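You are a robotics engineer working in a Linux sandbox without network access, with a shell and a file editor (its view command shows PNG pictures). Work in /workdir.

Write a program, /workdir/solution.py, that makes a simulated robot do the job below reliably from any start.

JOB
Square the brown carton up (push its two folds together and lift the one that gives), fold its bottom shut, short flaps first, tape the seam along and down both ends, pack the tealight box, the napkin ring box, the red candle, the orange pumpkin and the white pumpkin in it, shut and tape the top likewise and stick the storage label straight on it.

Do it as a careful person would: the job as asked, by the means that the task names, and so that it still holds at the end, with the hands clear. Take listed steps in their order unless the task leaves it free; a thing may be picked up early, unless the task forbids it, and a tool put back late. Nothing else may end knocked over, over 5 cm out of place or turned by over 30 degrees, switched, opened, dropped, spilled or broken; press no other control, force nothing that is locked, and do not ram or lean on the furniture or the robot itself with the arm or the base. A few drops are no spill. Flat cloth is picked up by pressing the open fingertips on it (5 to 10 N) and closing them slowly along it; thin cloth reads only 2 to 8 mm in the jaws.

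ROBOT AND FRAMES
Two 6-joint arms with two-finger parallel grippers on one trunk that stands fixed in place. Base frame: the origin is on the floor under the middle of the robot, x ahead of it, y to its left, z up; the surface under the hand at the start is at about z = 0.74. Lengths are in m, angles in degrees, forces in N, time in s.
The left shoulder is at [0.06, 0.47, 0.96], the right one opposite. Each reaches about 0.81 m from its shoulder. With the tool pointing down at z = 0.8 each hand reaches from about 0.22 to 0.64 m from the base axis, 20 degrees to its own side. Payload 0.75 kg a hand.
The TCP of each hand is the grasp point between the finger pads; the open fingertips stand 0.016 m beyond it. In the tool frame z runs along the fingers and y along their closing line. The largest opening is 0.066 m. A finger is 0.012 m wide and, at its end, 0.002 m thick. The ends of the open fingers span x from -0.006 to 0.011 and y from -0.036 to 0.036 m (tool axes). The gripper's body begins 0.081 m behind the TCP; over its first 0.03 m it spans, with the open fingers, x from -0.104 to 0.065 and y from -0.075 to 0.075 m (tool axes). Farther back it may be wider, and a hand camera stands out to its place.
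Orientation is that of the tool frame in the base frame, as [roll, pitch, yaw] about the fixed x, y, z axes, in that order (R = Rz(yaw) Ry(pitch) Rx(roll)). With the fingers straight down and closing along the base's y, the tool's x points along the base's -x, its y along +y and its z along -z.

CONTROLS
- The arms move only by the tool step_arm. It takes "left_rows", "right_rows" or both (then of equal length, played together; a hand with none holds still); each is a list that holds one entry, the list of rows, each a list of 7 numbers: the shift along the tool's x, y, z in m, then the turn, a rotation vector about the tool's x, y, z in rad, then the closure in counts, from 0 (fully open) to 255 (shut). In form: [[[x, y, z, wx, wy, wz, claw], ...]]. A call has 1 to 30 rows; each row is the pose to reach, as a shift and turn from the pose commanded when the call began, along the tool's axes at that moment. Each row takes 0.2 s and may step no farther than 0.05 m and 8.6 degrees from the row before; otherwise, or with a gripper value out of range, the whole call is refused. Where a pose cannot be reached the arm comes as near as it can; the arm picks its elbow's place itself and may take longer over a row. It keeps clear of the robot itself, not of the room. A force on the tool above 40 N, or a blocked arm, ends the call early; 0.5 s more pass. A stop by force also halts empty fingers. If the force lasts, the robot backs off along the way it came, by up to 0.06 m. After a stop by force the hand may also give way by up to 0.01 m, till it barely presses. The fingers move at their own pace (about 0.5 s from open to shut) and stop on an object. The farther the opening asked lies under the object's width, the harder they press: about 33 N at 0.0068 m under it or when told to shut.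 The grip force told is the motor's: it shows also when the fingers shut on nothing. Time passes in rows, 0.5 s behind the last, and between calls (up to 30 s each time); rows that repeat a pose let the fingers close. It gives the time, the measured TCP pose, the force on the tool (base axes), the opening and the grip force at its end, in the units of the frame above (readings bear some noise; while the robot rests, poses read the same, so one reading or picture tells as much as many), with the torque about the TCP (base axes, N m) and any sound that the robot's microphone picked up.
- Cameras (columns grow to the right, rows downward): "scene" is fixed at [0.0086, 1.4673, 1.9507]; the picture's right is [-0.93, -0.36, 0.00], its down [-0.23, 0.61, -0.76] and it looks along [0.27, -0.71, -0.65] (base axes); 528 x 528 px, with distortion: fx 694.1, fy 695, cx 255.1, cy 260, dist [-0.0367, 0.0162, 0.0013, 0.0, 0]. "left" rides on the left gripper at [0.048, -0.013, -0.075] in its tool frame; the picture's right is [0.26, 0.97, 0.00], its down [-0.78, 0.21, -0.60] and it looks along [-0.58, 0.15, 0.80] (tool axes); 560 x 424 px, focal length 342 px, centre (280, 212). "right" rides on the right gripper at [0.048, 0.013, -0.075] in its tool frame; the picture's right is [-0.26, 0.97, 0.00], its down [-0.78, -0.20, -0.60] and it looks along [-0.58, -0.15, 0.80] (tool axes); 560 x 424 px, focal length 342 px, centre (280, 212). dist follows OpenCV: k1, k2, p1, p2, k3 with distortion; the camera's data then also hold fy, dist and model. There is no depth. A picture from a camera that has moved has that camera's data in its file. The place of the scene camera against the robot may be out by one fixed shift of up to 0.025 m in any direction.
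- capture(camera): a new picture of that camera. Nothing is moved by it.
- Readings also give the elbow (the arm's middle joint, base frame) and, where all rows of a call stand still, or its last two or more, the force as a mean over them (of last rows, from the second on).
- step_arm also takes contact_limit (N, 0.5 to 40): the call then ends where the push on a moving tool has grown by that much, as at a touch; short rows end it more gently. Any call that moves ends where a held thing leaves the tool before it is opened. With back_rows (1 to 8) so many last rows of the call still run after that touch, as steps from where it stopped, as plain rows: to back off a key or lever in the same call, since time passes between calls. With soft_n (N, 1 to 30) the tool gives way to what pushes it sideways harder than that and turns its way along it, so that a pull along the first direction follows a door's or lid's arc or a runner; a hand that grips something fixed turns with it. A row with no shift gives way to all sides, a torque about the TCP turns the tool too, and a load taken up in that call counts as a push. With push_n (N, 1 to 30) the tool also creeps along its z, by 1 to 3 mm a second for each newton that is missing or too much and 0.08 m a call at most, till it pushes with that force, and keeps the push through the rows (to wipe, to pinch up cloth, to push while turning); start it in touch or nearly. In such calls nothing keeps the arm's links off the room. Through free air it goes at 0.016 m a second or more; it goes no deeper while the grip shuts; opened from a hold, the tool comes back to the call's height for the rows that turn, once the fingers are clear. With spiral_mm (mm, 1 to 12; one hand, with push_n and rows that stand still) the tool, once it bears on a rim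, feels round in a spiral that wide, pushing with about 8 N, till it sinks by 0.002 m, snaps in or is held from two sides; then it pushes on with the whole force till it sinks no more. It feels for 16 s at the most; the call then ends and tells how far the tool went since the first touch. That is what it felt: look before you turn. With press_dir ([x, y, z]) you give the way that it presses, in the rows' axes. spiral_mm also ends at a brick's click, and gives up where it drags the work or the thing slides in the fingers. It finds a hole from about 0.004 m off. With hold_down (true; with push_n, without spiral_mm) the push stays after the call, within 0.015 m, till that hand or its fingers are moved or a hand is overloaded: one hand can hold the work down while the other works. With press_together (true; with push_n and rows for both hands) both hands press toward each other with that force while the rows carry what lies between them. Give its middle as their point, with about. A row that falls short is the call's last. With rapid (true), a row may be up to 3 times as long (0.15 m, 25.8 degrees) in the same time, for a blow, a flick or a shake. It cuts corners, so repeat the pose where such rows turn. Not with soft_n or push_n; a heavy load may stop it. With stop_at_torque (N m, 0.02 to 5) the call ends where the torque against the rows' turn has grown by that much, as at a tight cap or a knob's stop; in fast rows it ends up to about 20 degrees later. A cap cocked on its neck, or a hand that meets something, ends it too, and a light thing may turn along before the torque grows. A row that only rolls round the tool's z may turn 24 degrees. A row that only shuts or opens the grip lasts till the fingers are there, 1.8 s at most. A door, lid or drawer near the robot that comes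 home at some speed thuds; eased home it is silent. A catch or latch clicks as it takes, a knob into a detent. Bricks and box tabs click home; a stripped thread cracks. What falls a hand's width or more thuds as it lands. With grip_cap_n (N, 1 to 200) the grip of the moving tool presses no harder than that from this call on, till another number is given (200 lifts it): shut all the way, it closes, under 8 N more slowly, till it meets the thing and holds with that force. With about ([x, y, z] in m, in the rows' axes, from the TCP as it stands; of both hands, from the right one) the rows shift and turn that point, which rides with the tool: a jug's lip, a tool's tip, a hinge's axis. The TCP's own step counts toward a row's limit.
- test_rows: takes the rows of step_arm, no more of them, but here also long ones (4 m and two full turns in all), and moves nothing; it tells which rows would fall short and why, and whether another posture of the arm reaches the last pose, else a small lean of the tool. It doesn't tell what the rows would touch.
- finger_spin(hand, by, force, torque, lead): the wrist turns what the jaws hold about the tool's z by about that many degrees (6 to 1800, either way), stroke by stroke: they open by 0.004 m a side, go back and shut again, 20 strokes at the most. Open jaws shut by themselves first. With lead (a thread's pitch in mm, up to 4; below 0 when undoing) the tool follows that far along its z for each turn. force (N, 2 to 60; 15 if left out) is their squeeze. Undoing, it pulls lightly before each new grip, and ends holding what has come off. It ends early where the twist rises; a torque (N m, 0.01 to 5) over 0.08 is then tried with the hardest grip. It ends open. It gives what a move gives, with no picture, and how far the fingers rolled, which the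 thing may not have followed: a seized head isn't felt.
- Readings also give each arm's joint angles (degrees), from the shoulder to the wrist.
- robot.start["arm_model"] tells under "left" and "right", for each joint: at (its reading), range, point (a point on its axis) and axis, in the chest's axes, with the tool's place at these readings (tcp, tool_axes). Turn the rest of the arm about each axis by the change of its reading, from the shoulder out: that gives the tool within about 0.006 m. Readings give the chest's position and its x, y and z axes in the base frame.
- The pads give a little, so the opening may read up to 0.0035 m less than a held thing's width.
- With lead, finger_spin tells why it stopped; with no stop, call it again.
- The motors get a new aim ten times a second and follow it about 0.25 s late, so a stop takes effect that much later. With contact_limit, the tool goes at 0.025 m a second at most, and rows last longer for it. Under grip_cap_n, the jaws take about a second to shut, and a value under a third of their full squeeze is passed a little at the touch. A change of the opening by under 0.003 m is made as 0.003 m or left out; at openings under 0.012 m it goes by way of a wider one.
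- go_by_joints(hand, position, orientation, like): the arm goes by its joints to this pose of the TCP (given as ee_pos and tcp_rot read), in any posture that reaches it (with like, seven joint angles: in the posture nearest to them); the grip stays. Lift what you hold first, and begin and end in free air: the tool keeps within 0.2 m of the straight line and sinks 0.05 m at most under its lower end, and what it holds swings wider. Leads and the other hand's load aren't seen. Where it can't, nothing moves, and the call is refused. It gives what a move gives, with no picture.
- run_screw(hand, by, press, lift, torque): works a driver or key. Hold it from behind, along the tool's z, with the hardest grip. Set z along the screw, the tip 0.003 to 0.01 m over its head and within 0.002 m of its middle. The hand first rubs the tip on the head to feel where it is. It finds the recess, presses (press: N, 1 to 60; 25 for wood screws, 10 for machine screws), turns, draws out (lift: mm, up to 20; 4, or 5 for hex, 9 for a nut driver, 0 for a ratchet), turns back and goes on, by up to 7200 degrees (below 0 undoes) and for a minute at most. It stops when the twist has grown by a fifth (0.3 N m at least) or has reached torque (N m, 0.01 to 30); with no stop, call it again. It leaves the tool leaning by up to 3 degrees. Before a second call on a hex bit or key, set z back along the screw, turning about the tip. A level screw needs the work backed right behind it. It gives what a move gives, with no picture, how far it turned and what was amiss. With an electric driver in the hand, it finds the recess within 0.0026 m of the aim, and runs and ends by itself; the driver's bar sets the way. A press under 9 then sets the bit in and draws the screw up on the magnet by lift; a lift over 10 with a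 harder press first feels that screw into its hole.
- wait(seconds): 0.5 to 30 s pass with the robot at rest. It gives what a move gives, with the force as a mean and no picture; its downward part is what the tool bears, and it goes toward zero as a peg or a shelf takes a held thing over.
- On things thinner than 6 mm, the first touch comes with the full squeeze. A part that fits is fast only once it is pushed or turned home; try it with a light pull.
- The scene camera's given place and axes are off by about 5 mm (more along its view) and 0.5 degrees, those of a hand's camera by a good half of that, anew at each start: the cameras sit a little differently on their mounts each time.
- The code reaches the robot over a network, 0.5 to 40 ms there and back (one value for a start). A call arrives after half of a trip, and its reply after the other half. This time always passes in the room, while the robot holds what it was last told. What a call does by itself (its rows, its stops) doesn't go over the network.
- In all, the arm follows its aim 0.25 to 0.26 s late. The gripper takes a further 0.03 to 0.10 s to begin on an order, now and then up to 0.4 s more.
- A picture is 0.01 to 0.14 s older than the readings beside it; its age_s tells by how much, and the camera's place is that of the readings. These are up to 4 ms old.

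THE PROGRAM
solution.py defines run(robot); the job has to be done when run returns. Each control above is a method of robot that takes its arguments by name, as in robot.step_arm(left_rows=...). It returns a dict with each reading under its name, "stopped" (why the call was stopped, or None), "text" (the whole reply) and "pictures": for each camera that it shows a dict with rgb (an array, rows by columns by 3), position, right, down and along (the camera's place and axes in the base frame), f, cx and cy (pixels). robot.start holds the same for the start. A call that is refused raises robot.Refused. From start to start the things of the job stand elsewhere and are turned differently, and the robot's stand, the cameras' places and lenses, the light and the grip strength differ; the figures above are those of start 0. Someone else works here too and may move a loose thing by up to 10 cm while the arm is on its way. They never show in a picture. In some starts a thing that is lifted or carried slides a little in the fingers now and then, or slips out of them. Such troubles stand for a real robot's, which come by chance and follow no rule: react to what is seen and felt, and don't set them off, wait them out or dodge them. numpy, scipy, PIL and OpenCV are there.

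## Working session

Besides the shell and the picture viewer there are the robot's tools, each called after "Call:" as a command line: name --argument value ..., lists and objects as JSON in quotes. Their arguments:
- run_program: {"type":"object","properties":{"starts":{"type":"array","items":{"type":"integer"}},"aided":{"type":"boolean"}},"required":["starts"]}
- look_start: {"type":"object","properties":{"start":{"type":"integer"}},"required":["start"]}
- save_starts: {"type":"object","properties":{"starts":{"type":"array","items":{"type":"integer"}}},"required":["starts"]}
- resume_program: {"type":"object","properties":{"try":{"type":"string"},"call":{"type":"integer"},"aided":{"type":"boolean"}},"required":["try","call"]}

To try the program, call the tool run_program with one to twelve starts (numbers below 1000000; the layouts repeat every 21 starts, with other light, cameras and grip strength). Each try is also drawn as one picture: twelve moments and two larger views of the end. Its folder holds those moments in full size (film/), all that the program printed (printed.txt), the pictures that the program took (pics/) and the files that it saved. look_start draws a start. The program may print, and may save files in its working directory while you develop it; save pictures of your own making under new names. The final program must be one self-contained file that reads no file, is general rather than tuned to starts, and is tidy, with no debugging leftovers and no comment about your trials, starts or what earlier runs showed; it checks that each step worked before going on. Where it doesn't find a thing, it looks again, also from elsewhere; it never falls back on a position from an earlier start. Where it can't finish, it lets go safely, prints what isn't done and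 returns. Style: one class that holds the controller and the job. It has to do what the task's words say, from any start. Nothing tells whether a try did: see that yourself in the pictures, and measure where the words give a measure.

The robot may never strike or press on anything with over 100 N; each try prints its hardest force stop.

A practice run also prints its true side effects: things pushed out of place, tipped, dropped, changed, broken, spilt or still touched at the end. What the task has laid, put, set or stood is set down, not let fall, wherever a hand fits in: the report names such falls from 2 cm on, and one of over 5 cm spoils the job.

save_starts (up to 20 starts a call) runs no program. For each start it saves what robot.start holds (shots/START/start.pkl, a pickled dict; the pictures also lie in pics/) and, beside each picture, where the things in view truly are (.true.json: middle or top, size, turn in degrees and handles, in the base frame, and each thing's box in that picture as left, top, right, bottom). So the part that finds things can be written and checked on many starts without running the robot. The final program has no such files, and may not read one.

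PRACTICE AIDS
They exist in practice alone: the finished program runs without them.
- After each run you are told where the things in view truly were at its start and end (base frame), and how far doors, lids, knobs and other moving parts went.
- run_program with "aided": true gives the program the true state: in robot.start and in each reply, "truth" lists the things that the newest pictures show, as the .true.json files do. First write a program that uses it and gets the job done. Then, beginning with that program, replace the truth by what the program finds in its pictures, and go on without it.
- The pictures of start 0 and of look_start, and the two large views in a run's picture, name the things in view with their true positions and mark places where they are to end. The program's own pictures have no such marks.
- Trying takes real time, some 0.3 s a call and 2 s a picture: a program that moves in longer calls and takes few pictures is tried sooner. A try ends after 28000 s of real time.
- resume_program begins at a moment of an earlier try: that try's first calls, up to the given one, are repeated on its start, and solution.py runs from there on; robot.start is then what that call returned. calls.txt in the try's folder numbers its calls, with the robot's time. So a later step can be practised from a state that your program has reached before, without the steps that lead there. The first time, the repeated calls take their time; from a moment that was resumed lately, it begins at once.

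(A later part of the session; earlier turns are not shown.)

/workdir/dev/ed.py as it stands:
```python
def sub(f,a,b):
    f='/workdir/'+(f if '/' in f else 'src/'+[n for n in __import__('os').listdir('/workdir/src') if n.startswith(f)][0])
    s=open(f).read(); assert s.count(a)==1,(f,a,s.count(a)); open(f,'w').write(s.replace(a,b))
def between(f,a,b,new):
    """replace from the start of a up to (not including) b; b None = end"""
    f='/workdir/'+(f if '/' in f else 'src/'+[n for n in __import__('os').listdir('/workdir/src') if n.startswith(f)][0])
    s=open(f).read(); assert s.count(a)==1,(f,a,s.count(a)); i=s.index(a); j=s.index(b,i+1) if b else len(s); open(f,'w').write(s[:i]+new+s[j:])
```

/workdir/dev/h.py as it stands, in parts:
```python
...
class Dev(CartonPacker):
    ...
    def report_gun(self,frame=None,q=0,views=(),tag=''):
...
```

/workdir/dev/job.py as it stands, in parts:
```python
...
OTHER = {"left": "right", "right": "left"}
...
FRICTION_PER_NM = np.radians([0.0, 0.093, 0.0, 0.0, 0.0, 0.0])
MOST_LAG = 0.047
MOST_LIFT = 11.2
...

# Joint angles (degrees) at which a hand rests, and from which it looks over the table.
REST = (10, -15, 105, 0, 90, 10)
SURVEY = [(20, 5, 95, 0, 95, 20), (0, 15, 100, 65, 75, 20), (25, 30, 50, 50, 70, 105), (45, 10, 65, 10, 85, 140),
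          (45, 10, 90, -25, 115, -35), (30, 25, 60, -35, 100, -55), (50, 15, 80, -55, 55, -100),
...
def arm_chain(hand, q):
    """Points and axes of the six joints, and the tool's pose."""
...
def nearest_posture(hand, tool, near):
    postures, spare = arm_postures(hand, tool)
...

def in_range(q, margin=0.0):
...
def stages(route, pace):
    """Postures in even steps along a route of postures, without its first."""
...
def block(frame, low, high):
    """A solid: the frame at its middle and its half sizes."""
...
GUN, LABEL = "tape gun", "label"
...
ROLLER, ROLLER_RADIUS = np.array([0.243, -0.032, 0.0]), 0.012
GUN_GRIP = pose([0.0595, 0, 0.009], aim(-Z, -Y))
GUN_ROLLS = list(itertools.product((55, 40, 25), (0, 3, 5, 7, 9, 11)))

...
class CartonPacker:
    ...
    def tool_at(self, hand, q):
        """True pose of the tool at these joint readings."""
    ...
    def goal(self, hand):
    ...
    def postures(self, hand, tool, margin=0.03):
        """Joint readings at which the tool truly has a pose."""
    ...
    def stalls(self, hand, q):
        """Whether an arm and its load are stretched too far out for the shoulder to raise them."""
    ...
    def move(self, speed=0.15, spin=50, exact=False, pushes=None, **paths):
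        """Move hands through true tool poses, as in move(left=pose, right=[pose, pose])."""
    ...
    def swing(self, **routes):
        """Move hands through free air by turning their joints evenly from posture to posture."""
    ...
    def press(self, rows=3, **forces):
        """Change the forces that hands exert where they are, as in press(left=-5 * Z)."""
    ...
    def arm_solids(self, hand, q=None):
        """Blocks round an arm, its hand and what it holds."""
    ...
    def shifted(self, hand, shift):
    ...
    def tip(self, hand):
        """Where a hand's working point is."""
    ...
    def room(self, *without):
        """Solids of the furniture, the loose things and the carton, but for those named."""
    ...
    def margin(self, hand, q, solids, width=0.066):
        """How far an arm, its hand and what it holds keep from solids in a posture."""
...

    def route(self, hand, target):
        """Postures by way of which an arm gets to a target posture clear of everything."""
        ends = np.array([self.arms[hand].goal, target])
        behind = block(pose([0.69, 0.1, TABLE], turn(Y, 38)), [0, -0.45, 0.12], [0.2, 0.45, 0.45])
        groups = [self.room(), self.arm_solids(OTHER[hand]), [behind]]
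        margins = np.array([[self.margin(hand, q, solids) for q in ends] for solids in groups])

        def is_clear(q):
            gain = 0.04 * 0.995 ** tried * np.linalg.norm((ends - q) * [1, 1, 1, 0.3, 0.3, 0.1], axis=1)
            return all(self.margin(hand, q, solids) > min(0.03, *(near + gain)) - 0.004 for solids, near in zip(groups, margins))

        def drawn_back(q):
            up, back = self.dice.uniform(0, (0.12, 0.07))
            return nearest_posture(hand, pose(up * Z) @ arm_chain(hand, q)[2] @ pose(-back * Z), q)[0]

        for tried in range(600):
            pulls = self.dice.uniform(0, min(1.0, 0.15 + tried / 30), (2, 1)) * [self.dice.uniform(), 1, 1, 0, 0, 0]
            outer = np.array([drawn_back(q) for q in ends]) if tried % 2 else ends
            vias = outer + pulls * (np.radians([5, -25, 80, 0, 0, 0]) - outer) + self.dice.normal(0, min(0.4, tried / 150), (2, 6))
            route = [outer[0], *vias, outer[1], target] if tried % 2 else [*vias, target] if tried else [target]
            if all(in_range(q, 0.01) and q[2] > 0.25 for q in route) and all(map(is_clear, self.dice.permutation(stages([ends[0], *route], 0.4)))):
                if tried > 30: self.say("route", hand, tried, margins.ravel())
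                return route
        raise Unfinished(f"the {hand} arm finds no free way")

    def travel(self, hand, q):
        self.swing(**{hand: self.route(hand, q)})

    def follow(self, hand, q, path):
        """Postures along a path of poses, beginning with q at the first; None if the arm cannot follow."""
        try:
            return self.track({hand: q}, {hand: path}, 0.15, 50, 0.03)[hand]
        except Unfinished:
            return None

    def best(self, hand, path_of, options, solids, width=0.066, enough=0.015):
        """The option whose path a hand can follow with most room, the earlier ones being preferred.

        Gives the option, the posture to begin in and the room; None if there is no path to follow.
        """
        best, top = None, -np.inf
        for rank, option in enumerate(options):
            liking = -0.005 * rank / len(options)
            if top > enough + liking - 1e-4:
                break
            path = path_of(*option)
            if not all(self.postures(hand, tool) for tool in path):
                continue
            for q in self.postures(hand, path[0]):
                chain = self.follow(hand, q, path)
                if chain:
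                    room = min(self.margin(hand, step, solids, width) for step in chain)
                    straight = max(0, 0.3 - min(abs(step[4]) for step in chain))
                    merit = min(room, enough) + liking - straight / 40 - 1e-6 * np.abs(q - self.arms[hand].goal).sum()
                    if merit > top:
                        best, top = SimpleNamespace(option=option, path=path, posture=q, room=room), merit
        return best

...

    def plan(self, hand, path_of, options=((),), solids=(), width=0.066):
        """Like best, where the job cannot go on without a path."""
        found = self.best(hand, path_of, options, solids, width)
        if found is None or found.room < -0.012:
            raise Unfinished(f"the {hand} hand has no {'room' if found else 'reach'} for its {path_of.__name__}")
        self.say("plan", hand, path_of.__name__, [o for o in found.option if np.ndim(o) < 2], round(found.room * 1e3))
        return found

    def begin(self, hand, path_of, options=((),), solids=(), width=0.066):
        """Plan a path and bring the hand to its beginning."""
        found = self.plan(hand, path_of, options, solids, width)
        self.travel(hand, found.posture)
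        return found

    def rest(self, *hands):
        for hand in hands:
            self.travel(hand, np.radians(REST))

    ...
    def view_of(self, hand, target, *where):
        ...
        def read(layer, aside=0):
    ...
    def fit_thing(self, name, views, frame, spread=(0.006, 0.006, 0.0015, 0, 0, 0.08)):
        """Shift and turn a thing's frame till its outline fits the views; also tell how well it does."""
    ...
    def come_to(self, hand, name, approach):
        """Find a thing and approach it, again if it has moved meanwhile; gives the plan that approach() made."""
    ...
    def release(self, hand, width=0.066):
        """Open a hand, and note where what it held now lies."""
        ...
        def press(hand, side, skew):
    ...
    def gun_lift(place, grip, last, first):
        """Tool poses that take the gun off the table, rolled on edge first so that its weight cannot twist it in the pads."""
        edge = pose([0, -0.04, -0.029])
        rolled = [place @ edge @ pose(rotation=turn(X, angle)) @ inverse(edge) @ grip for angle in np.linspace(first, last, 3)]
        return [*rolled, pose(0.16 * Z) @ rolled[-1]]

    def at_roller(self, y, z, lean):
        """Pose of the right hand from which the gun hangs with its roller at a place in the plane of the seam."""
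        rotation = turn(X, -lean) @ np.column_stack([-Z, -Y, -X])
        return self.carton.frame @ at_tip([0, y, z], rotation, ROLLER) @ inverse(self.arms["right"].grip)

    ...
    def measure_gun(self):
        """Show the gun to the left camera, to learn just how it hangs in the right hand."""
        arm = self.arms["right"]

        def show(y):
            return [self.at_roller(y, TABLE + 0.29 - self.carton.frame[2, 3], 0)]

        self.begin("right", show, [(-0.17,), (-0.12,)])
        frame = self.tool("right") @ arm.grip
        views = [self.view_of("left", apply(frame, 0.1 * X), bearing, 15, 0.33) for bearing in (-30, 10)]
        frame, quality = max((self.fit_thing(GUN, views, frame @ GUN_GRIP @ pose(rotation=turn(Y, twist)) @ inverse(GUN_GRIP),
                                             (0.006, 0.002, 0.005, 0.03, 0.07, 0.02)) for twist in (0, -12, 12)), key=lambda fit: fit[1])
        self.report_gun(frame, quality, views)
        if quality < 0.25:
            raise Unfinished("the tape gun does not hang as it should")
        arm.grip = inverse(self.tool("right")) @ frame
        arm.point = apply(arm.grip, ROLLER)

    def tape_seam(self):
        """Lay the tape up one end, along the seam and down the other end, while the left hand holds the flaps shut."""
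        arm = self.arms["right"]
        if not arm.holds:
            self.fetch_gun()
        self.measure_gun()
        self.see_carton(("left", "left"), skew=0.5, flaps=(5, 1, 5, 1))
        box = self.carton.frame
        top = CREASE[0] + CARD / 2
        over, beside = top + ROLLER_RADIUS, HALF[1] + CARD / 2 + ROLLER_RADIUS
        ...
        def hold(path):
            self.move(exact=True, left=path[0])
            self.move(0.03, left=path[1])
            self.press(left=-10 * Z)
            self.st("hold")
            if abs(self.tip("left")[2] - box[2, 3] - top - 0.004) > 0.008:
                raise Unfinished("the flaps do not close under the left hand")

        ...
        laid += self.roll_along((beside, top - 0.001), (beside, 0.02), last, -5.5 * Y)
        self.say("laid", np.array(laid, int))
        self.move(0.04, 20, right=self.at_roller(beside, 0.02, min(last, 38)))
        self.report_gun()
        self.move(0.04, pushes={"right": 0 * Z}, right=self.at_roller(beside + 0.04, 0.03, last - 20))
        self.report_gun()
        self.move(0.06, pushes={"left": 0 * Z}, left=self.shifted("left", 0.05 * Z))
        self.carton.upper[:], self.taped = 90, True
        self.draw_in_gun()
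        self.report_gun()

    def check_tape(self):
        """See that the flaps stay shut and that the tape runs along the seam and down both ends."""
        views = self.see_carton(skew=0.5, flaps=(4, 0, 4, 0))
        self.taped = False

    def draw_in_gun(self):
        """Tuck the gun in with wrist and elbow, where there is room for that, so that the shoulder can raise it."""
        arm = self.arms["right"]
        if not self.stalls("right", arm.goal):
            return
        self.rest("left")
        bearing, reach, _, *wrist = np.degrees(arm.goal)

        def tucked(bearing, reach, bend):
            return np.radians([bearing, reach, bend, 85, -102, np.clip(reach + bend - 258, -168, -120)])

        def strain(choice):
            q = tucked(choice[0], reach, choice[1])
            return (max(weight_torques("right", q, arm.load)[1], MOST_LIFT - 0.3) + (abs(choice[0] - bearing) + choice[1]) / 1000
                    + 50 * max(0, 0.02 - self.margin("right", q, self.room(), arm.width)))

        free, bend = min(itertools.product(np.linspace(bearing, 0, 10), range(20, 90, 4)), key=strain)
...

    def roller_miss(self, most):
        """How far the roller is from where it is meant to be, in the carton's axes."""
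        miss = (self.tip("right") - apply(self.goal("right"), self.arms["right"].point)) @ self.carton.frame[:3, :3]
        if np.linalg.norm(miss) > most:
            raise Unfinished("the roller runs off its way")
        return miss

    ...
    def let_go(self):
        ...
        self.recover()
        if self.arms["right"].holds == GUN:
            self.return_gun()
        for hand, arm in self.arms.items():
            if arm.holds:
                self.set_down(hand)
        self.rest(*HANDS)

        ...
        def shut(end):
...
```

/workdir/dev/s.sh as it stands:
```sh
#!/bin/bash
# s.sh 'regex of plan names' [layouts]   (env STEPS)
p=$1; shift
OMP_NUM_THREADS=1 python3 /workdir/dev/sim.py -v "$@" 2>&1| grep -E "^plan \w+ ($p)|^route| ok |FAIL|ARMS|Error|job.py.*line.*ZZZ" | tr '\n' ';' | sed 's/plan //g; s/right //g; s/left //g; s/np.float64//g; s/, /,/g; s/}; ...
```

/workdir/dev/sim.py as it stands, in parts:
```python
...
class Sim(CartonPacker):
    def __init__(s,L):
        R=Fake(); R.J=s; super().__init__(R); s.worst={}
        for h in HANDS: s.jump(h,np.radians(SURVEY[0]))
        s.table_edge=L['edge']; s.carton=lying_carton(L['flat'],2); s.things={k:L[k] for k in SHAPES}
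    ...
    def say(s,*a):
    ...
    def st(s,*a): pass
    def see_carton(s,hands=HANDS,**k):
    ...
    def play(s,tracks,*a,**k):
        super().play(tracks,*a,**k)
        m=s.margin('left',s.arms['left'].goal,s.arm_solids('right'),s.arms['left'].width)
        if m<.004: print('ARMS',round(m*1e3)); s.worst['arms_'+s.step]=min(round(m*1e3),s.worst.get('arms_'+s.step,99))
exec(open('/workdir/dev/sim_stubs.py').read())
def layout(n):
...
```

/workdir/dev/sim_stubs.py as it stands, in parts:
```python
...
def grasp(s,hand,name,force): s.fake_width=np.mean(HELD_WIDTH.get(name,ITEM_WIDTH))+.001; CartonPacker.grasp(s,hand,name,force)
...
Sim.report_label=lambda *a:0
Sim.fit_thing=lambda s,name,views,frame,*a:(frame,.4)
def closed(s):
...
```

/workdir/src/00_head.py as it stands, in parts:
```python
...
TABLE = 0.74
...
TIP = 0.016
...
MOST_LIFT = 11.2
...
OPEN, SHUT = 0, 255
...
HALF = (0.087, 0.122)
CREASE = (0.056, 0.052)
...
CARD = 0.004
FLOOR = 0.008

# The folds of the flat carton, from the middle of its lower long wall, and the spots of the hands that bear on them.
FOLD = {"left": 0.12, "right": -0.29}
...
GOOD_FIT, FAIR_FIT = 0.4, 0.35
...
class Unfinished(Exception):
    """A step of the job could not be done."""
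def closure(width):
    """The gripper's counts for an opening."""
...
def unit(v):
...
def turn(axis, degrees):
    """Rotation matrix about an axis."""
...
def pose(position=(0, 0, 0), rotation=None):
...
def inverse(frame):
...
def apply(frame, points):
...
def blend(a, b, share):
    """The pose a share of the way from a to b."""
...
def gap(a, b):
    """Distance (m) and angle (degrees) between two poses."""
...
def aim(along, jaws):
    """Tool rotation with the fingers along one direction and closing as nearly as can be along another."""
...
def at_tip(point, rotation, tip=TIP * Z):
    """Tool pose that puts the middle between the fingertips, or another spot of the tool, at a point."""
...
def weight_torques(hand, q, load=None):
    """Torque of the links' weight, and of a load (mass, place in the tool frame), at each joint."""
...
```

```bash
cd /workdir && cp -r src /tmp/src_073 && cat > src/50_tape.py <<'EOF'

    # ---------------------------------------------------------------- taping

    @staticmethod
    def gun_lift(place, grip, last, swivel, first):
        """Tool poses that take the gun off the table, rolled on edge first so that its weight cannot twist it in the pads."""
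        edge = pose([ROLLER[0], -0.04, -0.029])
        rolled = [place @ edge @ pose(rotation=turn(Z, yaw) @ turn(X, roll)) @ inverse(edge) @ grip
                  for yaw, roll in np.linspace((0, first), (swivel, last), 4)]
        return [*rolled, pose(0.16 * Z) @ rolled[-1]]

    def at_roller(self, y, z, lean, swivel=0):
        """Pose of the right hand from which the gun hangs with its roller at a place in the plane of the seam."""
        rotation = turn(Z, swivel) @ turn(X, -lean) @ np.column_stack([-Z, -Y, -X])
        return self.carton.frame @ at_tip([0, y, z], rotation, ROLLER) @ inverse(self.arms["right"].grip)

    def hang_gun(self, grip):
        """Note how the gun sits in the right hand."""
        arm = self.arms["right"]
        arm.grip, arm.load, arm.point = grip, (GUN_MASS, apply(grip, GUN_MIDDLE)), apply(grip, ROLLER)

    def fetch_gun(self):
        arm = self.arms["right"]

        def lift(*turns):
            return self.gun_lift(place, GUN_GRIP, *turns)[1:]

        def take(last, swivel, first):
            grip = self.things[GUN] @ pose(rotation=turn(X, first)) @ GUN_GRIP
            return [grip @ pose(-0.07 * Z), grip, *self.gun_lift(self.things[GUN], GUN_GRIP, last, swivel, first)[1:]]

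        arm.claw, arm.point = OPEN, TIP * Z
        plan = self.come_to("right", GUN, lambda: self.begin("right", take, GUN_TURNS, self.room(GUN)))
        self.move(0.06, exact=True, right=plan.path[1])
        place = self.things[GUN]
        if self.gun_place is None:
            self.gun_place = place
        self.grasp("right", GUN, 200)
        self.hang_gun(inverse(GUN_GRIP))
        turns = [turns for turns in GUN_TURNS if turns[2] == plan.option[2]]
        self.move(0.06, 30, right=self.plan_on("right", lift, turns, self.room("table"), arm.width))
        self.report_gun()

    def return_gun(self):
        arm = self.arms["right"]

        def lay(*turns):
            return self.gun_lift(pose(0.001 * Z) @ self.gun_place, inverse(arm.grip), *turns)[::-1]

        path = self.begin("right", lay, GUN_TURNS, self.room("table"), arm.width).path
        self.move(0.08, exact=True, right=blend(*path[:2], 0.9))
        self.report_gun()
        self.move(0.04, 30, right=path[1:])
        self.release("right")
        self.move(right=path[-1] @ pose(-0.07 * Z))
        self.gun_place = None

    def measure_gun(self):
        """Show the gun to the left camera, to learn just how it hangs in the right hand; tell whether it hangs well."""
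        def show(y, swivel):
            return [self.at_roller(y, TABLE + 0.29 - self.carton.frame[2, 3], 0, swivel)]

        self.begin("right", show, list(itertools.product((-0.17, -0.12), (-20, -35))))
        tool, grip = self.tool("right"), self.arms["right"].grip
        views = [self.view_of("left", apply(tool @ grip, 0.1 * X), bearing, 15, 0.33) for bearing in (-25, 15)]
        fits = []
        for twist in (0, 12, -12, 24, 36, 48, 60):
            fits.append(self.fit_thing(GUN, views, tool @ pose(rotation=turn(Y, -twist)) @ grip, (0.006, 0.002, 0.005, 0.03, 0.07, 0.02)))
            frame, quality = max(fits, key=lambda fit: fit[1])
            if quality > GOOD_FIT:
                break
        self.report_gun(frame, quality, views)
        if quality > 0.15:
            self.hang_gun(inverse(self.tool("right")) @ frame)
        return quality > 0.25 and np.less(gap(frame @ GUN_GRIP, tool), (0.015, 10)).all()

    def ready_gun(self):
        """Have the gun hang well in the right hand, putting it down and taking it anew if it does not."""
        for _ in range(3):
            if not self.arms["right"].holds:
                self.fetch_gun()
            if self.measure_gun():
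                return
            self.return_gun()
        raise Unfinished("the tape gun does not hang as it should")

    def tape_seam(self):
        """Lay the tape up one end, along the seam and down the other end, while the left hand holds the flaps shut."""
        self.ready_gun()
        self.see_carton(("left", "left"), skew=0.5, flaps=(5, 1, 5, 1))
        box = self.carton.frame
        over, beside = TOP + ROLLER_RADIUS, END + ROLLER_RADIUS

        def roll(lean):
            return [self.at_roller(*station) for station in (
                (-beside - 0.025, 0.02, 0), (-beside, 0.005, 0), (-beside, over, 0), (0, over, 0), (END, over, 0),
                (beside + 0.01, over, lean), (beside, 0.005, lean))]

        def bear(x, y, bearing, lean):
            return [box @ at_tip([x, y, TOP + z], turn(Z, bearing) @ turn(Y, lean) @ aim(-Z, -Y)) for z in (0.072 if x == 0 else 0.03, 0.005)]

        def hold(path):
            self.move(exact=True, left=path[0])
            self.move(0.03, left=path[1])
            self.press(left=-10 * Z)
            self.st("hold")
            if abs(self.tip("left")[2] - box[2, 3] - TOP - 0.004) > 0.008:
                raise Unfinished("the flaps do not close under the left hand")

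        plan = self.begin("right", roll, [(lean,) for lean in range(70, 35, -5)], self.room("carton", "table"), 0.022)
        lean, = plan.option
        self.arms["left"].claw, self.arms["left"].point = OPEN, TIP * Z
        hold(self.begin("left", bear, [(0, 0.06, 90, lean) for lean in (40, 30, 50)]).path)
        self.lay_tape((-beside, 0.005), (-beside, TOP - 0.005), 0, WALL_PRESS * Y)
        self.move(0.01, pushes={"right": 1.5 * box[:3, 1]}, right=self.at_roller(-beside + 0.002, TOP + 0.002, 0))
        self.report_gun(tag="corner")
        self.lay_tape((0.008 - END, over), (-0.01, over), 0, -TOP_PRESS * Z)
        swept = sum([self.arm_solids("right", q) for q in self.follow("right", self.arms["right"].goal, plan.path[3:])[::3]], [])
        self.move(0.06, pushes={"left": 0 * Z}, left=self.shifted("left", 0.025 * Z))
        self.arms["left"].claw = closure(0.03)
        hold(self.plan_on("left", bear, list(itertools.product([0.06], (0.05, 0.08), (45, 30, 15), (50, 60))), swept, 0.03))
        self.lay_tape((-0.01, over), (END - 0.005, over), 0, -TOP_PRESS * Z)
        self.move(0.05, pushes={"right": 0 * Z}, right=[self.at_roller(END, over + 0.006, 0), plan.path[-2]])
        self.lay_tape((beside, TOP - 0.003), (beside, 0.005), lean, -WALL_PRESS * Y, drag=1.2)
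        self.move(0.04, 20, pushes={"right": -2.5 * box[:3, 1]}, right=self.at_roller(beside, 0.005, 38))
        self.report_gun(tag="cut")
        self.move(0.04, pushes={"right": 0 * Z}, right=self.at_roller(beside + 0.04, 0.025, 38))
        self.report_gun()
        self.move(0.06, pushes={"left": 0 * Z}, left=self.shifted("left", 0.05 * Z))
        self.carton.upper[:], self.taped = 90, True
        self.draw_in_gun()
        self.report_gun()

    def check_tape(self):
        """See that the flaps stay shut and that the tape runs along the seam and down both ends."""
        views = self.see_carton(skew=0.5, flaps=(4, 0, 4, 0))
        self.taped = False

    def draw_in_gun(self):
        """Tuck the gun in with wrist and elbow, where there is room for that, so that the shoulder can raise it."""
        arm = self.arms["right"]
        if not self.stalls("right", arm.goal):
            return
        self.rest("left")
        bearing, reach, _, *wrist = np.degrees(arm.goal)

        def tucked(bearing, reach, bend):
            return np.radians([bearing, reach, bend, 85, -102, np.clip(reach + bend - 258, -168, -120)])

        def strain(choice):
            q = tucked(choice[0], reach, choice[1])
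            return (max(weight_torques("right", q, arm.load)[1], MOST_LIFT - 0.3) + (abs(choice[0] - bearing) + choice[1]) / 1000
                    + 50 * max(0, 0.02 - self.margin("right", q, self.room(), arm.width)))

        free, bend = min(itertools.product(np.linspace(bearing, 0, 10), range(20, 90, 4)), key=strain)
        self.say("tuck", bearing, reach, free, bend, strain((free, bend)))
        self.swing(right=[np.radians([bearing, reach, 20, *wrist]), tucked(bearing, reach, 20), tucked(free, reach, 20),
                          tucked(free, reach, bend), tucked(free, 15, bend + 45)])

    def roller_miss(self, most):
        """How far the roller is from where it is meant to be, in the carton's axes."""
        miss = (self.tip("right") - apply(self.goal("right"), self.arms["right"].point)) @ self.carton.frame[:3, :3]
        if np.linalg.norm(miss) > most:
            raise Unfinished("the roller runs off its way")
        return miss

    def set_roller(self, place, lean, way):
        """Set the roller lightly on a place; where the gun hangs straight, the touch teaches just where it is in the hand."""
        arm, axes = self.arms["right"], self.carton.frame[:3, :3]
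        if arm.push.any():
            self.move(0.05, pushes={"right": 0 * Z}, right=[self.shifted("right", -0.005 * unit(arm.push))] * 2)
        self.move(0.05, exact=True, right=self.at_roller(*(place - 0.012 * way[1:]), lean))
        self.move(0.02, pushes={"right": (2 - 1.7 * way[2]) * axes @ way}, right=[self.at_roller(*place, lean)] * 3)
        self.report_gun(tag="set")
        if not lean:
            tool, beyond = self.tool("right"), self.roller_miss(0.02) @ way
            self.hang_gun(inverse(tool) @ pose((0.001 - beyond) * axes @ way) @ tool @ arm.grip)

    def lay_tape(self, start, end, lean, push, drag=0.0):
        """Roll the tape on along a stretch, and again a little harder unless it was heard coming off the roll all the way."""
        for harder in (1, 1.25):
            self.heard = ""
            if gap(self.goal("right"), self.at_roller(*start, lean))[0] > 0.002:
                self.set_roller(start, lean, unit(push))
            if self.roll_along(start, end, lean, harder * push, drag) < 0.02:
                return

    def roll_along(self, start, end, lean, push, drag):
        """Roll from one place to another, pulling as hard as the roller drags; gives the longest stretch without a sound of tape."""
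        way, length = unit([0, *np.subtract(end, start)]), np.linalg.norm(np.subtract(end, start))
        rips = [0, length]
        for far in [*np.arange(0, length, 0.006), *[length] * 3]:
            self.move(0.04, pushes={"right": self.carton.frame[:3, :3] @ (push + drag * way)},
                      right=[self.at_roller(*(start + far * way[1:]), lean)] * 2)
            self.report_gun(tag=round(drag, 1))
            ahead = self.roller_miss(0.025) @ way
            drag = np.clip(drag - 100 * ahead, 0, 3)
            if "rip" in self.heard:
                rips.append(far + ahead)
            self.heard = ""
            if far + ahead > length - 0.0015:
                break
        self.say("rips", (np.sort(rips) * 1e3).round())
        return np.diff(np.sort(rips)).max()
EOF
cat > /tmp/e.py <<'EOF'
import sys; sys.path.insert(0,'/workdir/dev')
from ed import *
sub('00','GUN_ROLLS = list(itertools.product((55, 40, 25), (0, 3, 5, 7, 9, 11)))','') if 'GUN_ROLLS' in open('/workdir/src/00_head.py').read() else None
sub('10','GUN_ROLLS = list(itertools.product((55, 40, 25), (0, 3, 5, 7, 9, 11)))','''GUN_MASS, GUN_MIDDLE = 0.5, (0.128, 0.01, 0)
GUN_TURNS = list(itertools.product((68, 58, 45), (0, -15, -30, 15, -45, 35, -70, 60, -100), (0, 3, 5, 7, 9, 11)))

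# The roller's press on an end wall, where more would pry the gun from the pads, and on the top.
WALL_PRESS, TOP_PRESS = 3.7, 7.0''')
sub('00','FLOOR = 0.008\n','FLOOR = 0.008\nTOP, END = CREASE[0] + CARD / 2, HALF[1] + CARD / 2\n')
sub('15','''        def is_clear(q):
            gain''','''        def slope(q):
            return abs(self.tool_at(hand, q)[2, 2]) * armed

        def is_clear(q):
            if slope(q) > max(0.42, *map(slope, ends)) + 0.03:
                return False
            gain''')
sub('15','''clear of everything."""
''','''clear of everything, and without holding the gun flat."""
        armed = self.arms[hand].holds == GUN
''')
sub('15','np.radians([5, -25, 80, 0, 0, 0])','np.radians([5, -25, 115 if armed else 80, 0, 0, 0])')
sub('15','''            if not all(self.postures(hand, tool) for tool in path):
                continue
            for q in self.postures(hand, path[0]):''','''            if not all(self.postures(hand, tool) for tool in path[1:]):
                continue
            for q in [self.arms[hand].goal] if np.allclose(path[0], self.goal(hand)) else self.postures(hand, path[0]):''')
sub('15','''    def begin(self,''','''    def plan_on(self, hand, path_of, *choices):
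        """The best path by which a hand can go on from where it is."""
        def way_on(*option):
            return [self.goal(hand), *path_of(*option)]

        return self.plan(hand, way_on, *choices).path[1:]

    def begin(self,''')
sub('90','''        self.draw_in_gun()
        self.rest("right")
''','''        if self.arms["right"].holds == GUN:
            self.draw_in_gun()
        else:
            self.rest("right")
''')
sub('dev/sim_stubs.py','Sim.fit_thing=lambda s,name,views,frame,*a:(frame,.4)','Sim.fit_thing=lambda s,name,views,frame,*a:(frame,.41)')
sub('dev/sim.py','''        m=s.margin('left',''','''        if s.arms['right'].holds==GUN and 'right' in tracks:
            for q in tracks['right']:
                T=s.tool_at('right',q)
                if apply(T,s.arms['right'].point)[2]>.8 and abs(T[2,2])>.4: s.worst['twist']=max(s.worst.get('twist',0),round(float(abs(T[2,2])),2))
        m=s.margin('left',''')
EOF
python3 /tmp/e.py && time dev/s.sh 'take|way_on|show|roll|lay$|lay '
```

```text
take [58,0,0] 15;way_on [68,0,0] 26;show [-0.17,-20] 50;5 FAIL seal: the arm finds no free way t=215 calls=102 cpu=12 {'wp': '0.39,-0.03,38'}
take [58,0,7] 15;way_on [68,0,7] 3;show [-0.17,-20] 50;roll [70] 50;0 FAIL seal: the hand has no room for its way_on t=280 calls=144 cpu=11 {'wp': '0.40,-0.02,35','way_on': 3,'twist': 0.42}
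take [58,0,0] 15;way_on [68,0,0] 26;show [-0.17,-20] 50;2 FAIL seal: the arm finds no free way t=217 calls=101 cpu=13 {'wp': '0.41,-0.03,38'}
take [58,0,5] 15;way_on [68,-15,5] 18;show [-0.17,-20] 50;roll [70] 50;4 FAIL seal: the hand has no room for its way_on t=268 calls=141 cpu=9 {'wp': '0.38,-0.03,35','twist': 0.44}
take [58,0,3] 15;way_on [68,0,3] 31;show [-0.17,-20] 50;7 FAIL seal: the arm finds no free way t=216 calls=103 cpu=13 {'wp': '0.39,-0.03,35'}
take [58,0,0] 15;way_on [68,0,0] 21;show [-0.17,-20] 50;8 FAIL seal: the arm finds no free way t=221 calls=103 cpu=14 {'slide': -1,'wp': '0.35,-0.06,35'}
take [58,0,3] 15;way_on [68,-15,3] 19;show [-0.17,-20] 50;route 250 [0.05   0.0458 0.05   0.05   0.05   0.05  ];roll [70] 50;9 FAIL seal: the hand has no room for its way_on t=282 calls=144 cpu=12 {'wp': '0.39,-0.03,35'}
take [58,0,0] 15;way_on [68,-30,0] 20;show [-0.17,-20] 50;route 533 [0.05   0.0458 0.05   0.05   0.05   0.05  ];roll [70] 50;13 FAIL seal: the hand has no room for its way_on t=287 calls=144 cpu=14 {'wp': '0.38,-0.03,35'}
route 128 [0.0069 0.05   0.05   0.05   0.05   0.05  ];take [58,0,11] 15;way_on [68,0,11] 15;show [-0.17,-20] 50;roll [50] 50;16 FAIL seal: the hand has no room for its way_on t=299 calls=152 cpu=17 {'wp': '0.34,0.04,44','twist': 0.42}
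take [58,0,7] 15;way_on [68,0,7] 50;show [-0.17,-20] 50;route 428 [0.05   0.0458 0.05   0.05   0.05   0.05  ];roll [70] 50;18 FAIL seal: the hand has no room for its way_on t=281 calls=143 cpu=11 {'wp': '0.36,-0.05,32','twist': 0.44}
take [58,0,7] 15;way_on [68,0,7] 26;show [-0.17,-20] 50;roll [70] 50;20 FAIL seal: the hand has no room for its way_on t=266 calls=140 cpu=9 {'wp': '0.39,-0.03,35','twist': 0.44}
real	1m13.021s
user	2m14.807s
sys	0m0.212s
```

```bash
cd /workdir && cat > /tmp/e.py <<'EOF'
import sys; sys.path.insert(0,'/workdir/dev')
from ed import *
between('15','    def plan_on(','    def begin(','')
sub('15','''            if not all(self.postures(hand, tool) for tool in path[1:]):
                continue
            for q in [self.arms[hand].goal] if np.allclose(path[0], self.goal(hand)) else self.postures(hand, path[0]):''','''            if not all(self.postures(hand, tool) for tool in path):
                continue
            for q in (self.follow(hand, self.arms[hand].goal, path[:1]) or [])[-1:] if onward else self.postures(hand, path[0]):''')
sub('15','options, solids, width=0.066, enough=0.015):','options, solids, width=0.066, enough=0.015, onward=False):')
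sub('15','''None if there is no path to follow.
''','''None if there is no path to follow.
        With onward, the hand is to go straight to the path from where it is.
''')
sub('15','''options=((),), solids=(), width=0.066):
        """Like best, where the job cannot go on without a path."""
        found = self.best(hand, path_of, options, solids, width)''','''options=((),), solids=(), width=0.066, onward=False):
        """Like best, where the job cannot go on without a path."""
        found = self.best(hand, path_of, options, solids, width, onward=onward)''')
sub('50','self.plan_on("right", lift, turns, self.room("table"), arm.width))','self.plan("right", lift, turns, self.room("table"), arm.width, onward=True).path)')
sub('50','self.plan_on("left", bear, list(itertools.product([0.06], (0.05, 0.08), (45, 30, 15), (50, 60))), swept, 0.03))','self.plan("left", bear, list(itertools.product([0.06], (0.05, 0.08), (45, 30, 15), (50, 60))), swept, 0.03, onward=True).path)')
sub('15','round(found.room * 1e3))','round(found.room * 1e3), *(np.degrees([self.arms[hand].goal, found.posture]).round().astype(int) if getattr(self, "verbose", 0) else ()))')
sub('dev/sim.py','s.worst={}\n','s.worst={}; s.verbose=os.environ.get("Q")\n')
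EOF
python3 /tmp/e.py && time Q=1 dev/s.sh 'show|roll' 5 13
```

```text
show [-0.17,-20] 50 [-34  30  93  45 109 130] [  43   -7  107 -107   31  110];5 FAIL seal: the arm finds no free way t=215 calls=102 cpu=15 {'wp': '0.39,-0.03,38'}
show [-0.17,-20] 50 [-11   8 129  69  79 133] [  45   -9  109 -106   32  109];route 533 [0.05   0.0458 0.05   0.05   0.05   0.05  ];roll [70] 50 [  45   -9  109 -106   32  109] [ 33   0 126  -2 -36   2];show [-0.17,-20] 50 [-11   8 129  69  79 133] [  44   -8  108 -107   30  110];route 74 [0.05 0.05 0.05 0.05 0.05 0.05];roll [50] 24 [  44   -8  108 -107   30  110] [ 32  13 130  -4 -53   2];13 ok t=974 calls=495 cpu=51 {'wp': '0.38,-0.03,35','twist': 0.44,'lower': -1,'lay': -4}
real	0m51.627s
user	1m6.016s
sys	0m0.128s
```

```bash
cd /workdir && cat > /tmp/e.py <<'EOF'
import sys; sys.path.insert(0,'/workdir/dev')
from ed import *
between('50','        def show(y, swivel):','        tool, grip = self.tool("right"), self','        self.rest("right")\n')
sub('50','(-beside - 0.025, 0.02, 0), (-beside, 0.005, 0)','(-beside - 0.05, 0.08, 0), (-beside, 0.005, 0)')
sub('00','''at which a hand rests, and from which it looks over the table.
REST = (10, -15, 105, 0, 90, 10)
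''','''at which a hand rests, without and with the gun, and from which it looks over the table.
REST, GUN_REST = (10, -15, 105, 0, 90, 10), (42, -9, 106, 77, -30, -75)
''')
sub('15','np.radians(REST))','np.radians(GUN_REST if self.arms[hand].holds == GUN else REST))')
sub('90','''        if self.arms["right"].holds == GUN:
            self.draw_in_gun()
        else:
            self.rest("right")
''','''        self.draw_in_gun()
        self.rest("right")
''')
EOF
python3 /tmp/e.py && time dev/s.sh 'take|lift|roll|lay '
```

```text
take [58,0,0] 15;lift [68,0,0] 26;route 34 [0.05 0.05 0.05 0.05 0.05 0.05];roll [70] 50;lay [68,0,0] 26;route 96 [0.05 0.05 0.05 0.05 0.05 0.05];take [0,90] 12;take [20,90] 50;take [40,260] 50;take [0,160] 15;take [0,0] 50;take [58,0,0] 15;lift [68,0,0] 26;route 31 [0.05 0.05 0.05 0.05 0.05 0.05];roll [50] 24;lay [68,0,0] 26;route 40 [0.05 0.05 0.05 0.05 0.05 0.05];lay [0.044] -6;5 ok t=983 calls=499 cpu=51 {'wp': '0.39,-0.03,38','lower': -1,'twist': 0.44,'lay': -6}
take [58,0,7] 15;lift [68,0,7] 3;route 36 [0.05 0.05 0.05 0.05 0.05 0.05];roll [70] 50;lay [45,0,7] 6;route 104 [0.05 0.05 0.05 0.05 0.05 0.05];take [30,-90] 50;take [0,90] 50;take [0,0] 50;take [0,0] 34;take [0,0] 50;take [58,0,7] 15;lift [68,0,7] 2;route 32 [0.05 0.05 0.05 0.05 0.05 0.05];roll [50] 24;lay [68,0,7] 2;0 FAIL seal: the arm finds no free way t=870 calls=449 cpu=55 {'wp': '0.40,-0.02,35','lift': 2,'twist': 0.72,'clamp': -3,'lower': -1,'lay': 2}
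take [58,0,0] 15;lift [68,0,0] 26;roll [70] 50;lay [68,0,0] 26;take [0,90] 15;take [20,90] 50;take [20,60] 13;take [0,0] 50;take [10,40] 19;take [58,0,0] 15;lift [68,0,0] 26;roll [50] 24;lay [68,0,0] 26;lay [0.044] -6;2 ok t=1003 calls=509 cpu=43 {'wp': '0.41,-0.03,38','twist': 0.45,'lower': -1,'lay': -6}
take [58,0,5] 15;lift [68,-15,5] 18;roll [70] 50;lay [68,-15,5] 18;4 FAIL seal: the arm finds no free way t=336 calls=186 cpu=14 {'wp': '0.38,-0.03,35','twist': 0.44}
take [58,0,3] 15;lift [68,0,3] 32;roll [70] 50;lay [68,0,3] 31;route 98 [0.05 0.05 0.05 0.05 0.05 0.05];take [0,90] 31;take [20,90] 50;take [0,0] 32;take [0,0] 28;take [0,0] 50;take [58,0,3] 15;lift [68,0,3] 32;roll [50] 24;lay [68,0,3] 32;route 88 [0.05 0.05 0.05 0.05 0.05 0.05];lay [-0.044] -4;7 ok t=987 calls=503 cpu=41 {'wp': '0.39,-0.03,35','twist': 0.43,'lower': -1,'lay': -4}
take [58,0,0] 15;lift [68,0,0] 21;route 58 [0.05 0.05 0.05 0.05 0.05 0.05];roll [70] 50;lay [68,0,0] 21;route 454 [0.05 0.05 0.05 0.05 0.05 0.05];take [30,-90] 17;take [0,90] 29;take [0,20] 38;take [0,0] 50;take [10,0] 31;take [58,0,0] 15;lift [68,0,0] 21;route 39 [0.05 0.05 0.05 0.05 0.05 0.05];roll [50] 24;lay [68,0,0] 21;8 FAIL seal: the arm finds no free way t=886 calls=460 cpu=47 {'slide': -1,'wp': '0.35,-0.06,35','twist': 0.43,'lower': -1}
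take [58,0,3] 15;lift [68,-15,3] 19;roll [70] 50;lay [68,-15,3] 18;take [0,90] 50;take [20,90] 50;take [0,80] 28;take [0,0] 50;take [0,0] 40;take [58,0,3] 15;lift [68,-15,3] 18;roll [50] 24;lay [68,-15,3] 17;route 38 [0.05 0.05 0.05 0.05 0.05 0.05];lay [-0.044] -4;9 ok t=969 calls=499 cpu=41 {'wp': '0.39,-0.03,35','twist': 0.43,'lower': -1,'lay': -4}
take [58,0,0] 15;lift [68,-30,0] 20;roll [70] 50;lay [68,-30,0] 20;take [0,90] 21;take [30,-90] 17;take [0,0] 50;take [0,0] 50;take [0,0] 28;take [58,0,0] 15;lift [68,-30,0] 20;roll [50] 24;lay [68,-30,0] 20;lay [-0.044] -4;13 ok t=954 calls=491 cpu=42 {'wp': '0.38,-0.03,35','twist': 0.44,'lower': -1,'lay': -4}
route 128 [0.0069 0.05   0.05   0.05   0.05   0.05  ];take [58,0,11] 15;lift [68,0,11] 47;roll [50] 50;lay [68,0,9] 15;route 330 [0.05 0.05 0.05 0.05 0.05 0.05];route 243 [0.05   0.0112 0.05   0.0474 0.05   0.0474];take [0,90] 50;take [0,90] 27;take [0,0] 50;take [0,0] 50;take [0,0] 50;take [58,0,9] 15;lift [68,0,9] 47;roll [50] 24;lay [68,0,7] 19;route 176 [0.05 0.05 0.05 0.05 0.05 0.05];lay [0.044] -6;16 ok t=974 calls=497 cpu=70 {'wp': '0.34,0.04,44','twist': 0.45,'clamp': -1,'lower': 2,'lay': -6}
take [58,0,7] 15;lift [68,0,7] 50;route 48 [0.05 0.05 0.05 0.05 0.05 0.05];roll [70] 50;lay [68,0,5] 50;18 FAIL seal: the arm finds no free way t=347 calls=188 cpu=12 {'wp': '0.36,-0.05,32'}
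take [58,0,7] 15;lift [68,0,7] 26;route 70 [0.05 0.05 0.05 0.05 0.05 0.05];roll [70] 50;lay [68,0,5] 26;20 FAIL seal: the arm finds no free way t=338 calls=186 cpu=12 {'wp': '0.39,-0.03,35','twist': 0.42}
real	3m42.237s
user	7m4.761s
sys	0m0.209s
```

```bash
cd /workdir && export STEPS='clear_way;square_up;stand_up;fold_short_flaps;fold_long_flaps;seal'; Q=1 dev/s.sh 'lay ' 4 18 20 8 0 2; OMP_NUM_THREADS=1 python3 dev/sim.py -v 4 | tail -12
```

```text
lay [68,-15,5] 18 [  30   15  109   85 -102 -134] [ -18   10  126 -115  -84  -48];4 FAIL seal: the arm finds no free way t=336 calls=186 cpu=13 {'wp': '0.38,-0.03,35','twist': 0.44}
route 48 [0.05 0.05 0.05 0.05 0.05 0.05];lay [68,0,5] 50 [  31   15  109   85 -102 -134] [ -43   21  108 -126  -97  -48];18 FAIL seal: the arm finds no free way t=347 calls=188 cpu=13 {'wp': '0.36,-0.05,32'}
route 70 [0.05 0.05 0.05 0.05 0.05 0.05];lay [68,0,5] 26 [  30   15  109   85 -102 -134] [ -15   20  110 -123  -93  -46];20 FAIL seal: the arm finds no free way t=338 calls=186 cpu=17 {'wp': '0.39,-0.03,35','twist': 0.42}
route 58 [0.05 0.05 0.05 0.05 0.05 0.05];lay [68,0,0] 21 [  94   15   65   85 -102 -168] [-27  32  90  42 114 128];route 454 [0.05 0.05 0.05 0.05 0.05 0.05];8 ok t=391 calls=205 cpu=18 {'slide': -1,'wp': '0.35,-0.06,35','twist': 0.41}
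route 36 [0.05 0.05 0.05 0.05 0.05 0.05];lay [45,0,7] 6 [  29   15  109   85 -102 -134] [   4   18   97 -134  -77  -23];route 104 [0.05 0.05 0.05 0.05 0.05 0.05];0 ok t=362 calls=194 cpu=22 {'wp': '0.40,-0.02,35','lift': 3,'twist': 0.72}
lay [68,0,0] 26 [  29   15  109   85 -102 -134] [-31  37  81  49 111 136];2 ok t=387 calls=203 cpu=13 {'wp': '0.41,-0.03,38','twist': 0.45}
plan right lay [68, -15, 5] 18
Traceback (most recent call last):
  File "/workdir/dev/job.py", line 750, in begin
    self.travel(hand, found.posture)
    ~~~~~~~~~~~^^^^^^^^^^^^^^^^^^^^^
  File "/workdir/dev/job.py", line 701, in travel
    self.swing(**{hand: self.route(hand, q)})
                        ~~~~~~~~~~^^^^^^^^^
  File "/workdir/dev/job.py", line 698, in route
    raise Unfinished(f"the {hand} arm finds no free way")
job.Unfinished: the right arm finds no free way
4 FAIL seal: the right arm finds no free way t=336 calls=186 cpu=11 {'wp': '0.38,-0.03,35', 'twist': 0.44}/workdir/dev/job.py:518: UserWarning: Gimbal lock detected. Setting third angle to zero since it is not possible to uniquely determine all angles.
  reply = self.note(self.robot.step_arm(**rows, rapid=True, **options))
```

```bash
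cd /workdir && cat > /tmp/e.py <<'EOF'
import sys; sys.path.insert(0,'/workdir/dev')
from ed import *
between('15','        for tried in range(600):','            route = [outer[0]','''        def drawn_in(q, share):
            middle = [np.interp(self.dice.uniform(), [0, 1], [q[0], 0.1]), *np.radians([-25, 80]), *q[3:]]
            if armed:
                middle[2], middle[4], share = np.radians(115), np.copysign(0.35, ends[0, 4]), min(1, 3 * share)
            return q + share * (middle - q) + self.dice.normal(0, min(0.4, tried / 150), 6)

        for tried in range(600):
            outer = [drawn_back(q) if tried % 2 else q for q in ends]
            vias = [drawn_in(q, self.dice.uniform(0, min(1.0, 0.15 + tried / 30))) for q in outer]
''')
EOF
python3 /tmp/e.py && time dev/s.sh 'lift|roll|lay '
```

```text
lift [68,0,0] 26;route 91 [0.05 0.05 0.05 0.05 0.05 0.05];roll [70] 50;lay [68,0,0] 26;route 220 [0.05 0.05 0.05 0.05 0.05 0.05];lift [68,0,0] 26;roll [50] 24;lay [68,0,0] 26;route 378 [0.05 0.05 0.05 0.05 0.05 0.05];lay [0.044] -6;5 ok t=990 calls=502 cpu=53 {'wp': '0.39,-0.03,38','twist': 0.44,'lower': -1,'lay': -6}
lift [68,0,7] 3;roll [70] 50;lay [45,0,7] 6;lift [68,0,7] 2;roll [50] 24;lay [68,0,7] 2;lay [0.044] -6;0 ok t=979 calls=492 cpu=53 {'wp': '0.40,-0.02,35','lift': 2,'twist': 0.73,'clamp': -3,'lower': -1,'lay': -6}
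lift [68,0,0] 26;route 67 [0.05 0.05 0.05 0.05 0.05 0.05];roll [70] 50;lay [68,0,0] 26;route 100 [0.05 0.05 0.05 0.05 0.05 0.05];lift [68,0,0] 26;roll [50] 24;lay [68,0,0] 26;route 212 [0.05 0.05 0.05 0.05 0.05 0.05];lay [0.044] -6;2 ok t=1013 calls=508 cpu=42 {'wp': '0.41,-0.03,38','lower': -1,'twist': 0.44,'lay': -6}
lift [68,-15,5] 18;roll [70] 50;lay [68,-15,5] 18;route 380 [0.05 0.05 0.05 0.05 0.05 0.05];lift [68,-15,5] 17;route 51 [0.05 0.05 0.05 0.05 0.05 0.05];roll [50] 24;lay [68,-15,5] 17;route 122 [0.05 0.05 0.05 0.05 0.05 0.05];lay [-0.044] -4;4 ok t=962 calls=493 cpu=50 {'wp': '0.38,-0.03,35','twist': 0.45,'lower': -1,'lay': -4}
lift [68,0,3] 32;route 78 [0.05 0.05 0.05 0.05 0.05 0.05];roll [70] 50;lay [68,0,3] 31;route 193 [0.05 0.05 0.05 0.05 0.05 0.05];lift [68,0,3] 32;route 48 [0.05 0.05 0.05 0.05 0.05 0.05];roll [50] 24;lay [68,0,3] 32;7 FAIL seal: the arm finds no free way t=884 calls=459 cpu=42 {'wp': '0.39,-0.03,35','twist': 0.41,'lower': -1}
lift [68,0,0] 21;route 79 [0.05 0.05 0.05 0.05 0.05 0.05];roll [70] 50;lay [68,0,0] 21;8 FAIL seal: the arm finds no free way t=358 calls=197 cpu=18 {'slide': -1,'wp': '0.35,-0.06,35'}
lift [68,-15,3] 19;roll [70] 50;lay [68,-15,3] 18;route 147 [0.05 0.05 0.05 0.05 0.05 0.05];lift [68,-15,3] 18;route 31 [0.05 0.05 0.05 0.05 0.05 0.05];roll [50] 24;lay [68,-15,3] 17;route 354 [0.05 0.05 0.05 0.05 0.05 0.05];lay [-0.044] -4;9 ok t=988 calls=501 cpu=47 {'wp': '0.39,-0.03,35','twist': 0.44,'lower': -1,'lay': -4}
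lift [68,-30,0] 20;roll [70] 50;lay [68,-30,0] 20;route 42 [0.05 0.05 0.05 0.05 0.05 0.05];lift [68,-30,0] 20;roll [50] 24;lay [68,-30,0] 20;lay [-0.044] -4;13 ok t=955 calls=491 cpu=48 {'wp': '0.38,-0.03,35','twist': 0.44,'lower': -1,'lay': -4}
route 321 [0.0069 0.05   0.05   0.05   0.05   0.05  ];lift [68,0,11] 47;roll [50] 50;lay [68,0,9] 15;route 483 [0.05   0.0112 0.05   0.0474 0.05   0.0474];route 54 [0.0098 0.05   0.05   0.05   0.05   0.05  ];route 40 [0.05   0.0078 0.05   0.05   0.05   0.05  ];lift [68,0,9] 47;roll [50] 24;lay [68,0,7] 19;lay [0.044] -6;16 ok t=984 calls=500 cpu=72 {'wp': '0.34,0.04,44','twist': 0.42,'clamp': -1,'lower': 2,'lay': -6}
lift [68,0,7] 50;route 100 [0.05 0.05 0.05 0.05 0.05 0.05];roll [70] 50;lay [68,0,5] 50;route 43 [0.05 0.05 0.05 0.05 0.05 0.05];lift [68,0,7] 50;route 80 [0.05 0.05 0.05 0.05 0.05 0.05];roll [50] 24;lay [68,0,5] 50;route 124 [0.05 0.05 0.05 0.05 0.05 0.05];lay [-0.044] -4;18 ok t=986 calls=493 cpu=38 {'wp': '0.36,-0.05,32','twist': 0.43,'lower': -1,'lay': -4}
lift [68,0,7] 26;route 40 [0.05 0.05 0.05 0.05 0.05 0.05];roll [70] 50;lay [68,0,5] 26;route 84 [0.05 0.05 0.05 0.05 0.05 0.05];lift [68,0,7] 26;route 89 [0.05 0.05 0.05 0.05 0.05 0.05];roll [50] 24;lay [68,0,5] 26;route 374 [0.05 0.05 0.05 0.05 0.05 0.05];lay [-0.044] -4;20 ok t=969 calls=491 cpu=44 {'wp': '0.39,-0.03,35','twist': 0.43,'lower': -1,'lay': -4}
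real	4m28.391s
user	8m25.471s
sys	0m0.224s
```

```bash
cd /workdir && cat > /tmp/e.py <<'EOF'
import sys; sys.path.insert(0,'/workdir/dev')
from ed import *
between('15','    def route(self','    def travel(','''    def route(self, hand, target):
        """Postures by way of which an arm gets to a target posture clear of everything, and without holding the gun flat.

        Ways are grown at random from both ends till two of them can be joined.
        """
        armed = self.arms[hand].holds == GUN
        ends = np.array([self.arms[hand].goal, target])
        behind = block(pose([0.69, 0.1, TABLE], turn(Y, 38)), [0, -0.45, 0.12], [0.2, 0.45, 0.45])
        groups = [self.room(), self.arm_solids(OTHER[hand]), [behind]]
        margins = np.array([[self.margin(hand, q, solids) for q in ends] for solids in groups])
        steepest = max(0.4, *[abs(self.tool_at(hand, q)[2, 2]) for q in ends]) + 0.03 if armed else 1

        def is_clear(q):
            gain = 0.04 * 0.995 ** tried * np.linalg.norm((ends - q) * SWEEP, axis=1)
            return abs(self.tool_at(hand, q)[2, 2]) <= steepest and all(
                self.margin(hand, q, solids) > min(0.03, *(near + gain)) - 0.004 for solids, near in zip(groups, margins))

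        def is_open(start, end):
            return all(map(is_clear, self.dice.permutation(stages([start, end], 0.4))))

        def step_from(q):
            if self.dice.uniform() < 0.3:
                up, back = self.dice.uniform(0, (0.12, 0.07))
                return nearest_posture(hand, pose(up * Z) @ arm_chain(hand, q)[2] @ pose(-back * Z), q)[0]
            high = ends[self.dice.integers(2, size=6), range(6)]
            high[:3] = high[0] * self.dice.uniform(0.3, 1), *np.radians([-25, 115 if armed else 80])
            if armed:
                high[3:5] = np.copysign((1.5, 0.38), high[3:5])
            return q + min(1, self.dice.uniform(0, min(1.5, 0.2 + tried / 20))) * (self.dice.normal(high, min(0.4, tried / 300)) - q)

        ways = [[ends[0]]], [[ends[1]]]
        for tried in range(1200):
            own, others = ways[tried % 2], ways[1 - tried % 2]
            way = own[int(len(own) * self.dice.uniform() ** 2)]
            if tried:
                way = [*way, step_from(way[-1])]
                if not (in_range(way[-1], 0.01) and way[-1][2] > 0.25 and is_open(*way[-2:])):
                    continue
                own.append(way)
            for other in sorted(others, key=lambda other: np.linalg.norm((other[-1] - way[-1]) * SWEEP))[:3]:
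                if is_open(way[-1], other[-1]):
                    route = other + way[::-1] if tried % 2 else way + other[::-1]
                    for k in range(len(route) - 2, 0, -1):
                        if is_open(route[k - 1], route[k + 1]):
                            del route[k]
                    if tried > 100: self.say("route", hand, tried, len(route), margins.ravel())
                    return route[1:]
        raise Unfinished(f"the {hand} arm finds no free way")

''')
sub('00','MOST_LAG = ','SWEEP = np.array([1.0, 1.0, 1.0, 0.3, 0.3, 0.1])\nMOST_LAG = ')
EOF
python3 /tmp/e.py && time dev/s.sh 'xx'
```

```text
5 ok t=948 calls=495 cpu=59 {'wp': '0.39,-0.03,38','twist': 0.42,'lower': -1,'lay': -6}
0 ok t=927 calls=482 cpu=54 {'wp': '0.40,-0.02,35','lift': 2,'twist': 0.74,'clamp': -3,'lower': -1,'lay': -6}
2 ok t=963 calls=502 cpu=48 {'wp': '0.41,-0.03,38','twist': 0.44,'lower': -1,'lay': -6}
4 ok t=913 calls=482 cpu=43 {'wp': '0.38,-0.03,35','twist': 0.43,'lower': -1,'lay': -4}
route 101 3 [0.05 0.05 0.05 0.05 0.05 0.05];7 ok t=958 calls=498 cpu=52 {'wp': '0.39,-0.03,35','twist': 0.43,'lower': -1,'lay': -4}
route 124 4 [0.05 0.05 0.05 0.05 0.05 0.05];route 143 4 [0.05 0.05 0.05 0.05 0.05 0.05];route 107 5 [0.0293 0.05   0.0226 0.05   0.05   0.05  ];8 ok t=936 calls=494 cpu=60 {'slide': -1,'wp': '0.35,-0.06,35','twist': 0.43,'lower': -1,'lay': -4}
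9 ok t=941 calls=491 cpu=42 {'wp': '0.39,-0.03,35','twist': 0.43,'lower': -1,'lay': -4}
13 ok t=924 calls=485 cpu=42 {'wp': '0.38,-0.03,35','twist': 0.43,'lower': -1,'lay': -4}
route 454 3 [0.0069 0.05   0.05   0.05   0.05   0.05  ];route 226 4 [0.05   0.0112 0.05   0.0474 0.05   0.0474];16 ok t=934 calls=491 cpu=75 {'wp': '0.34,0.04,44','twist': 0.42,'clamp': -1,'lower': 2,'lay': -6}
18 ok t=945 calls=489 cpu=47 {'wp': '0.36,-0.05,32','lower': -1,'lay': -4}
20 ok t=922 calls=484 cpu=46 {'wp': '0.39,-0.03,35','twist': 0.43,'lower': -1,'lay': -4}
real	4m57.755s
user	9m23.185s
sys	0m0.181s
```

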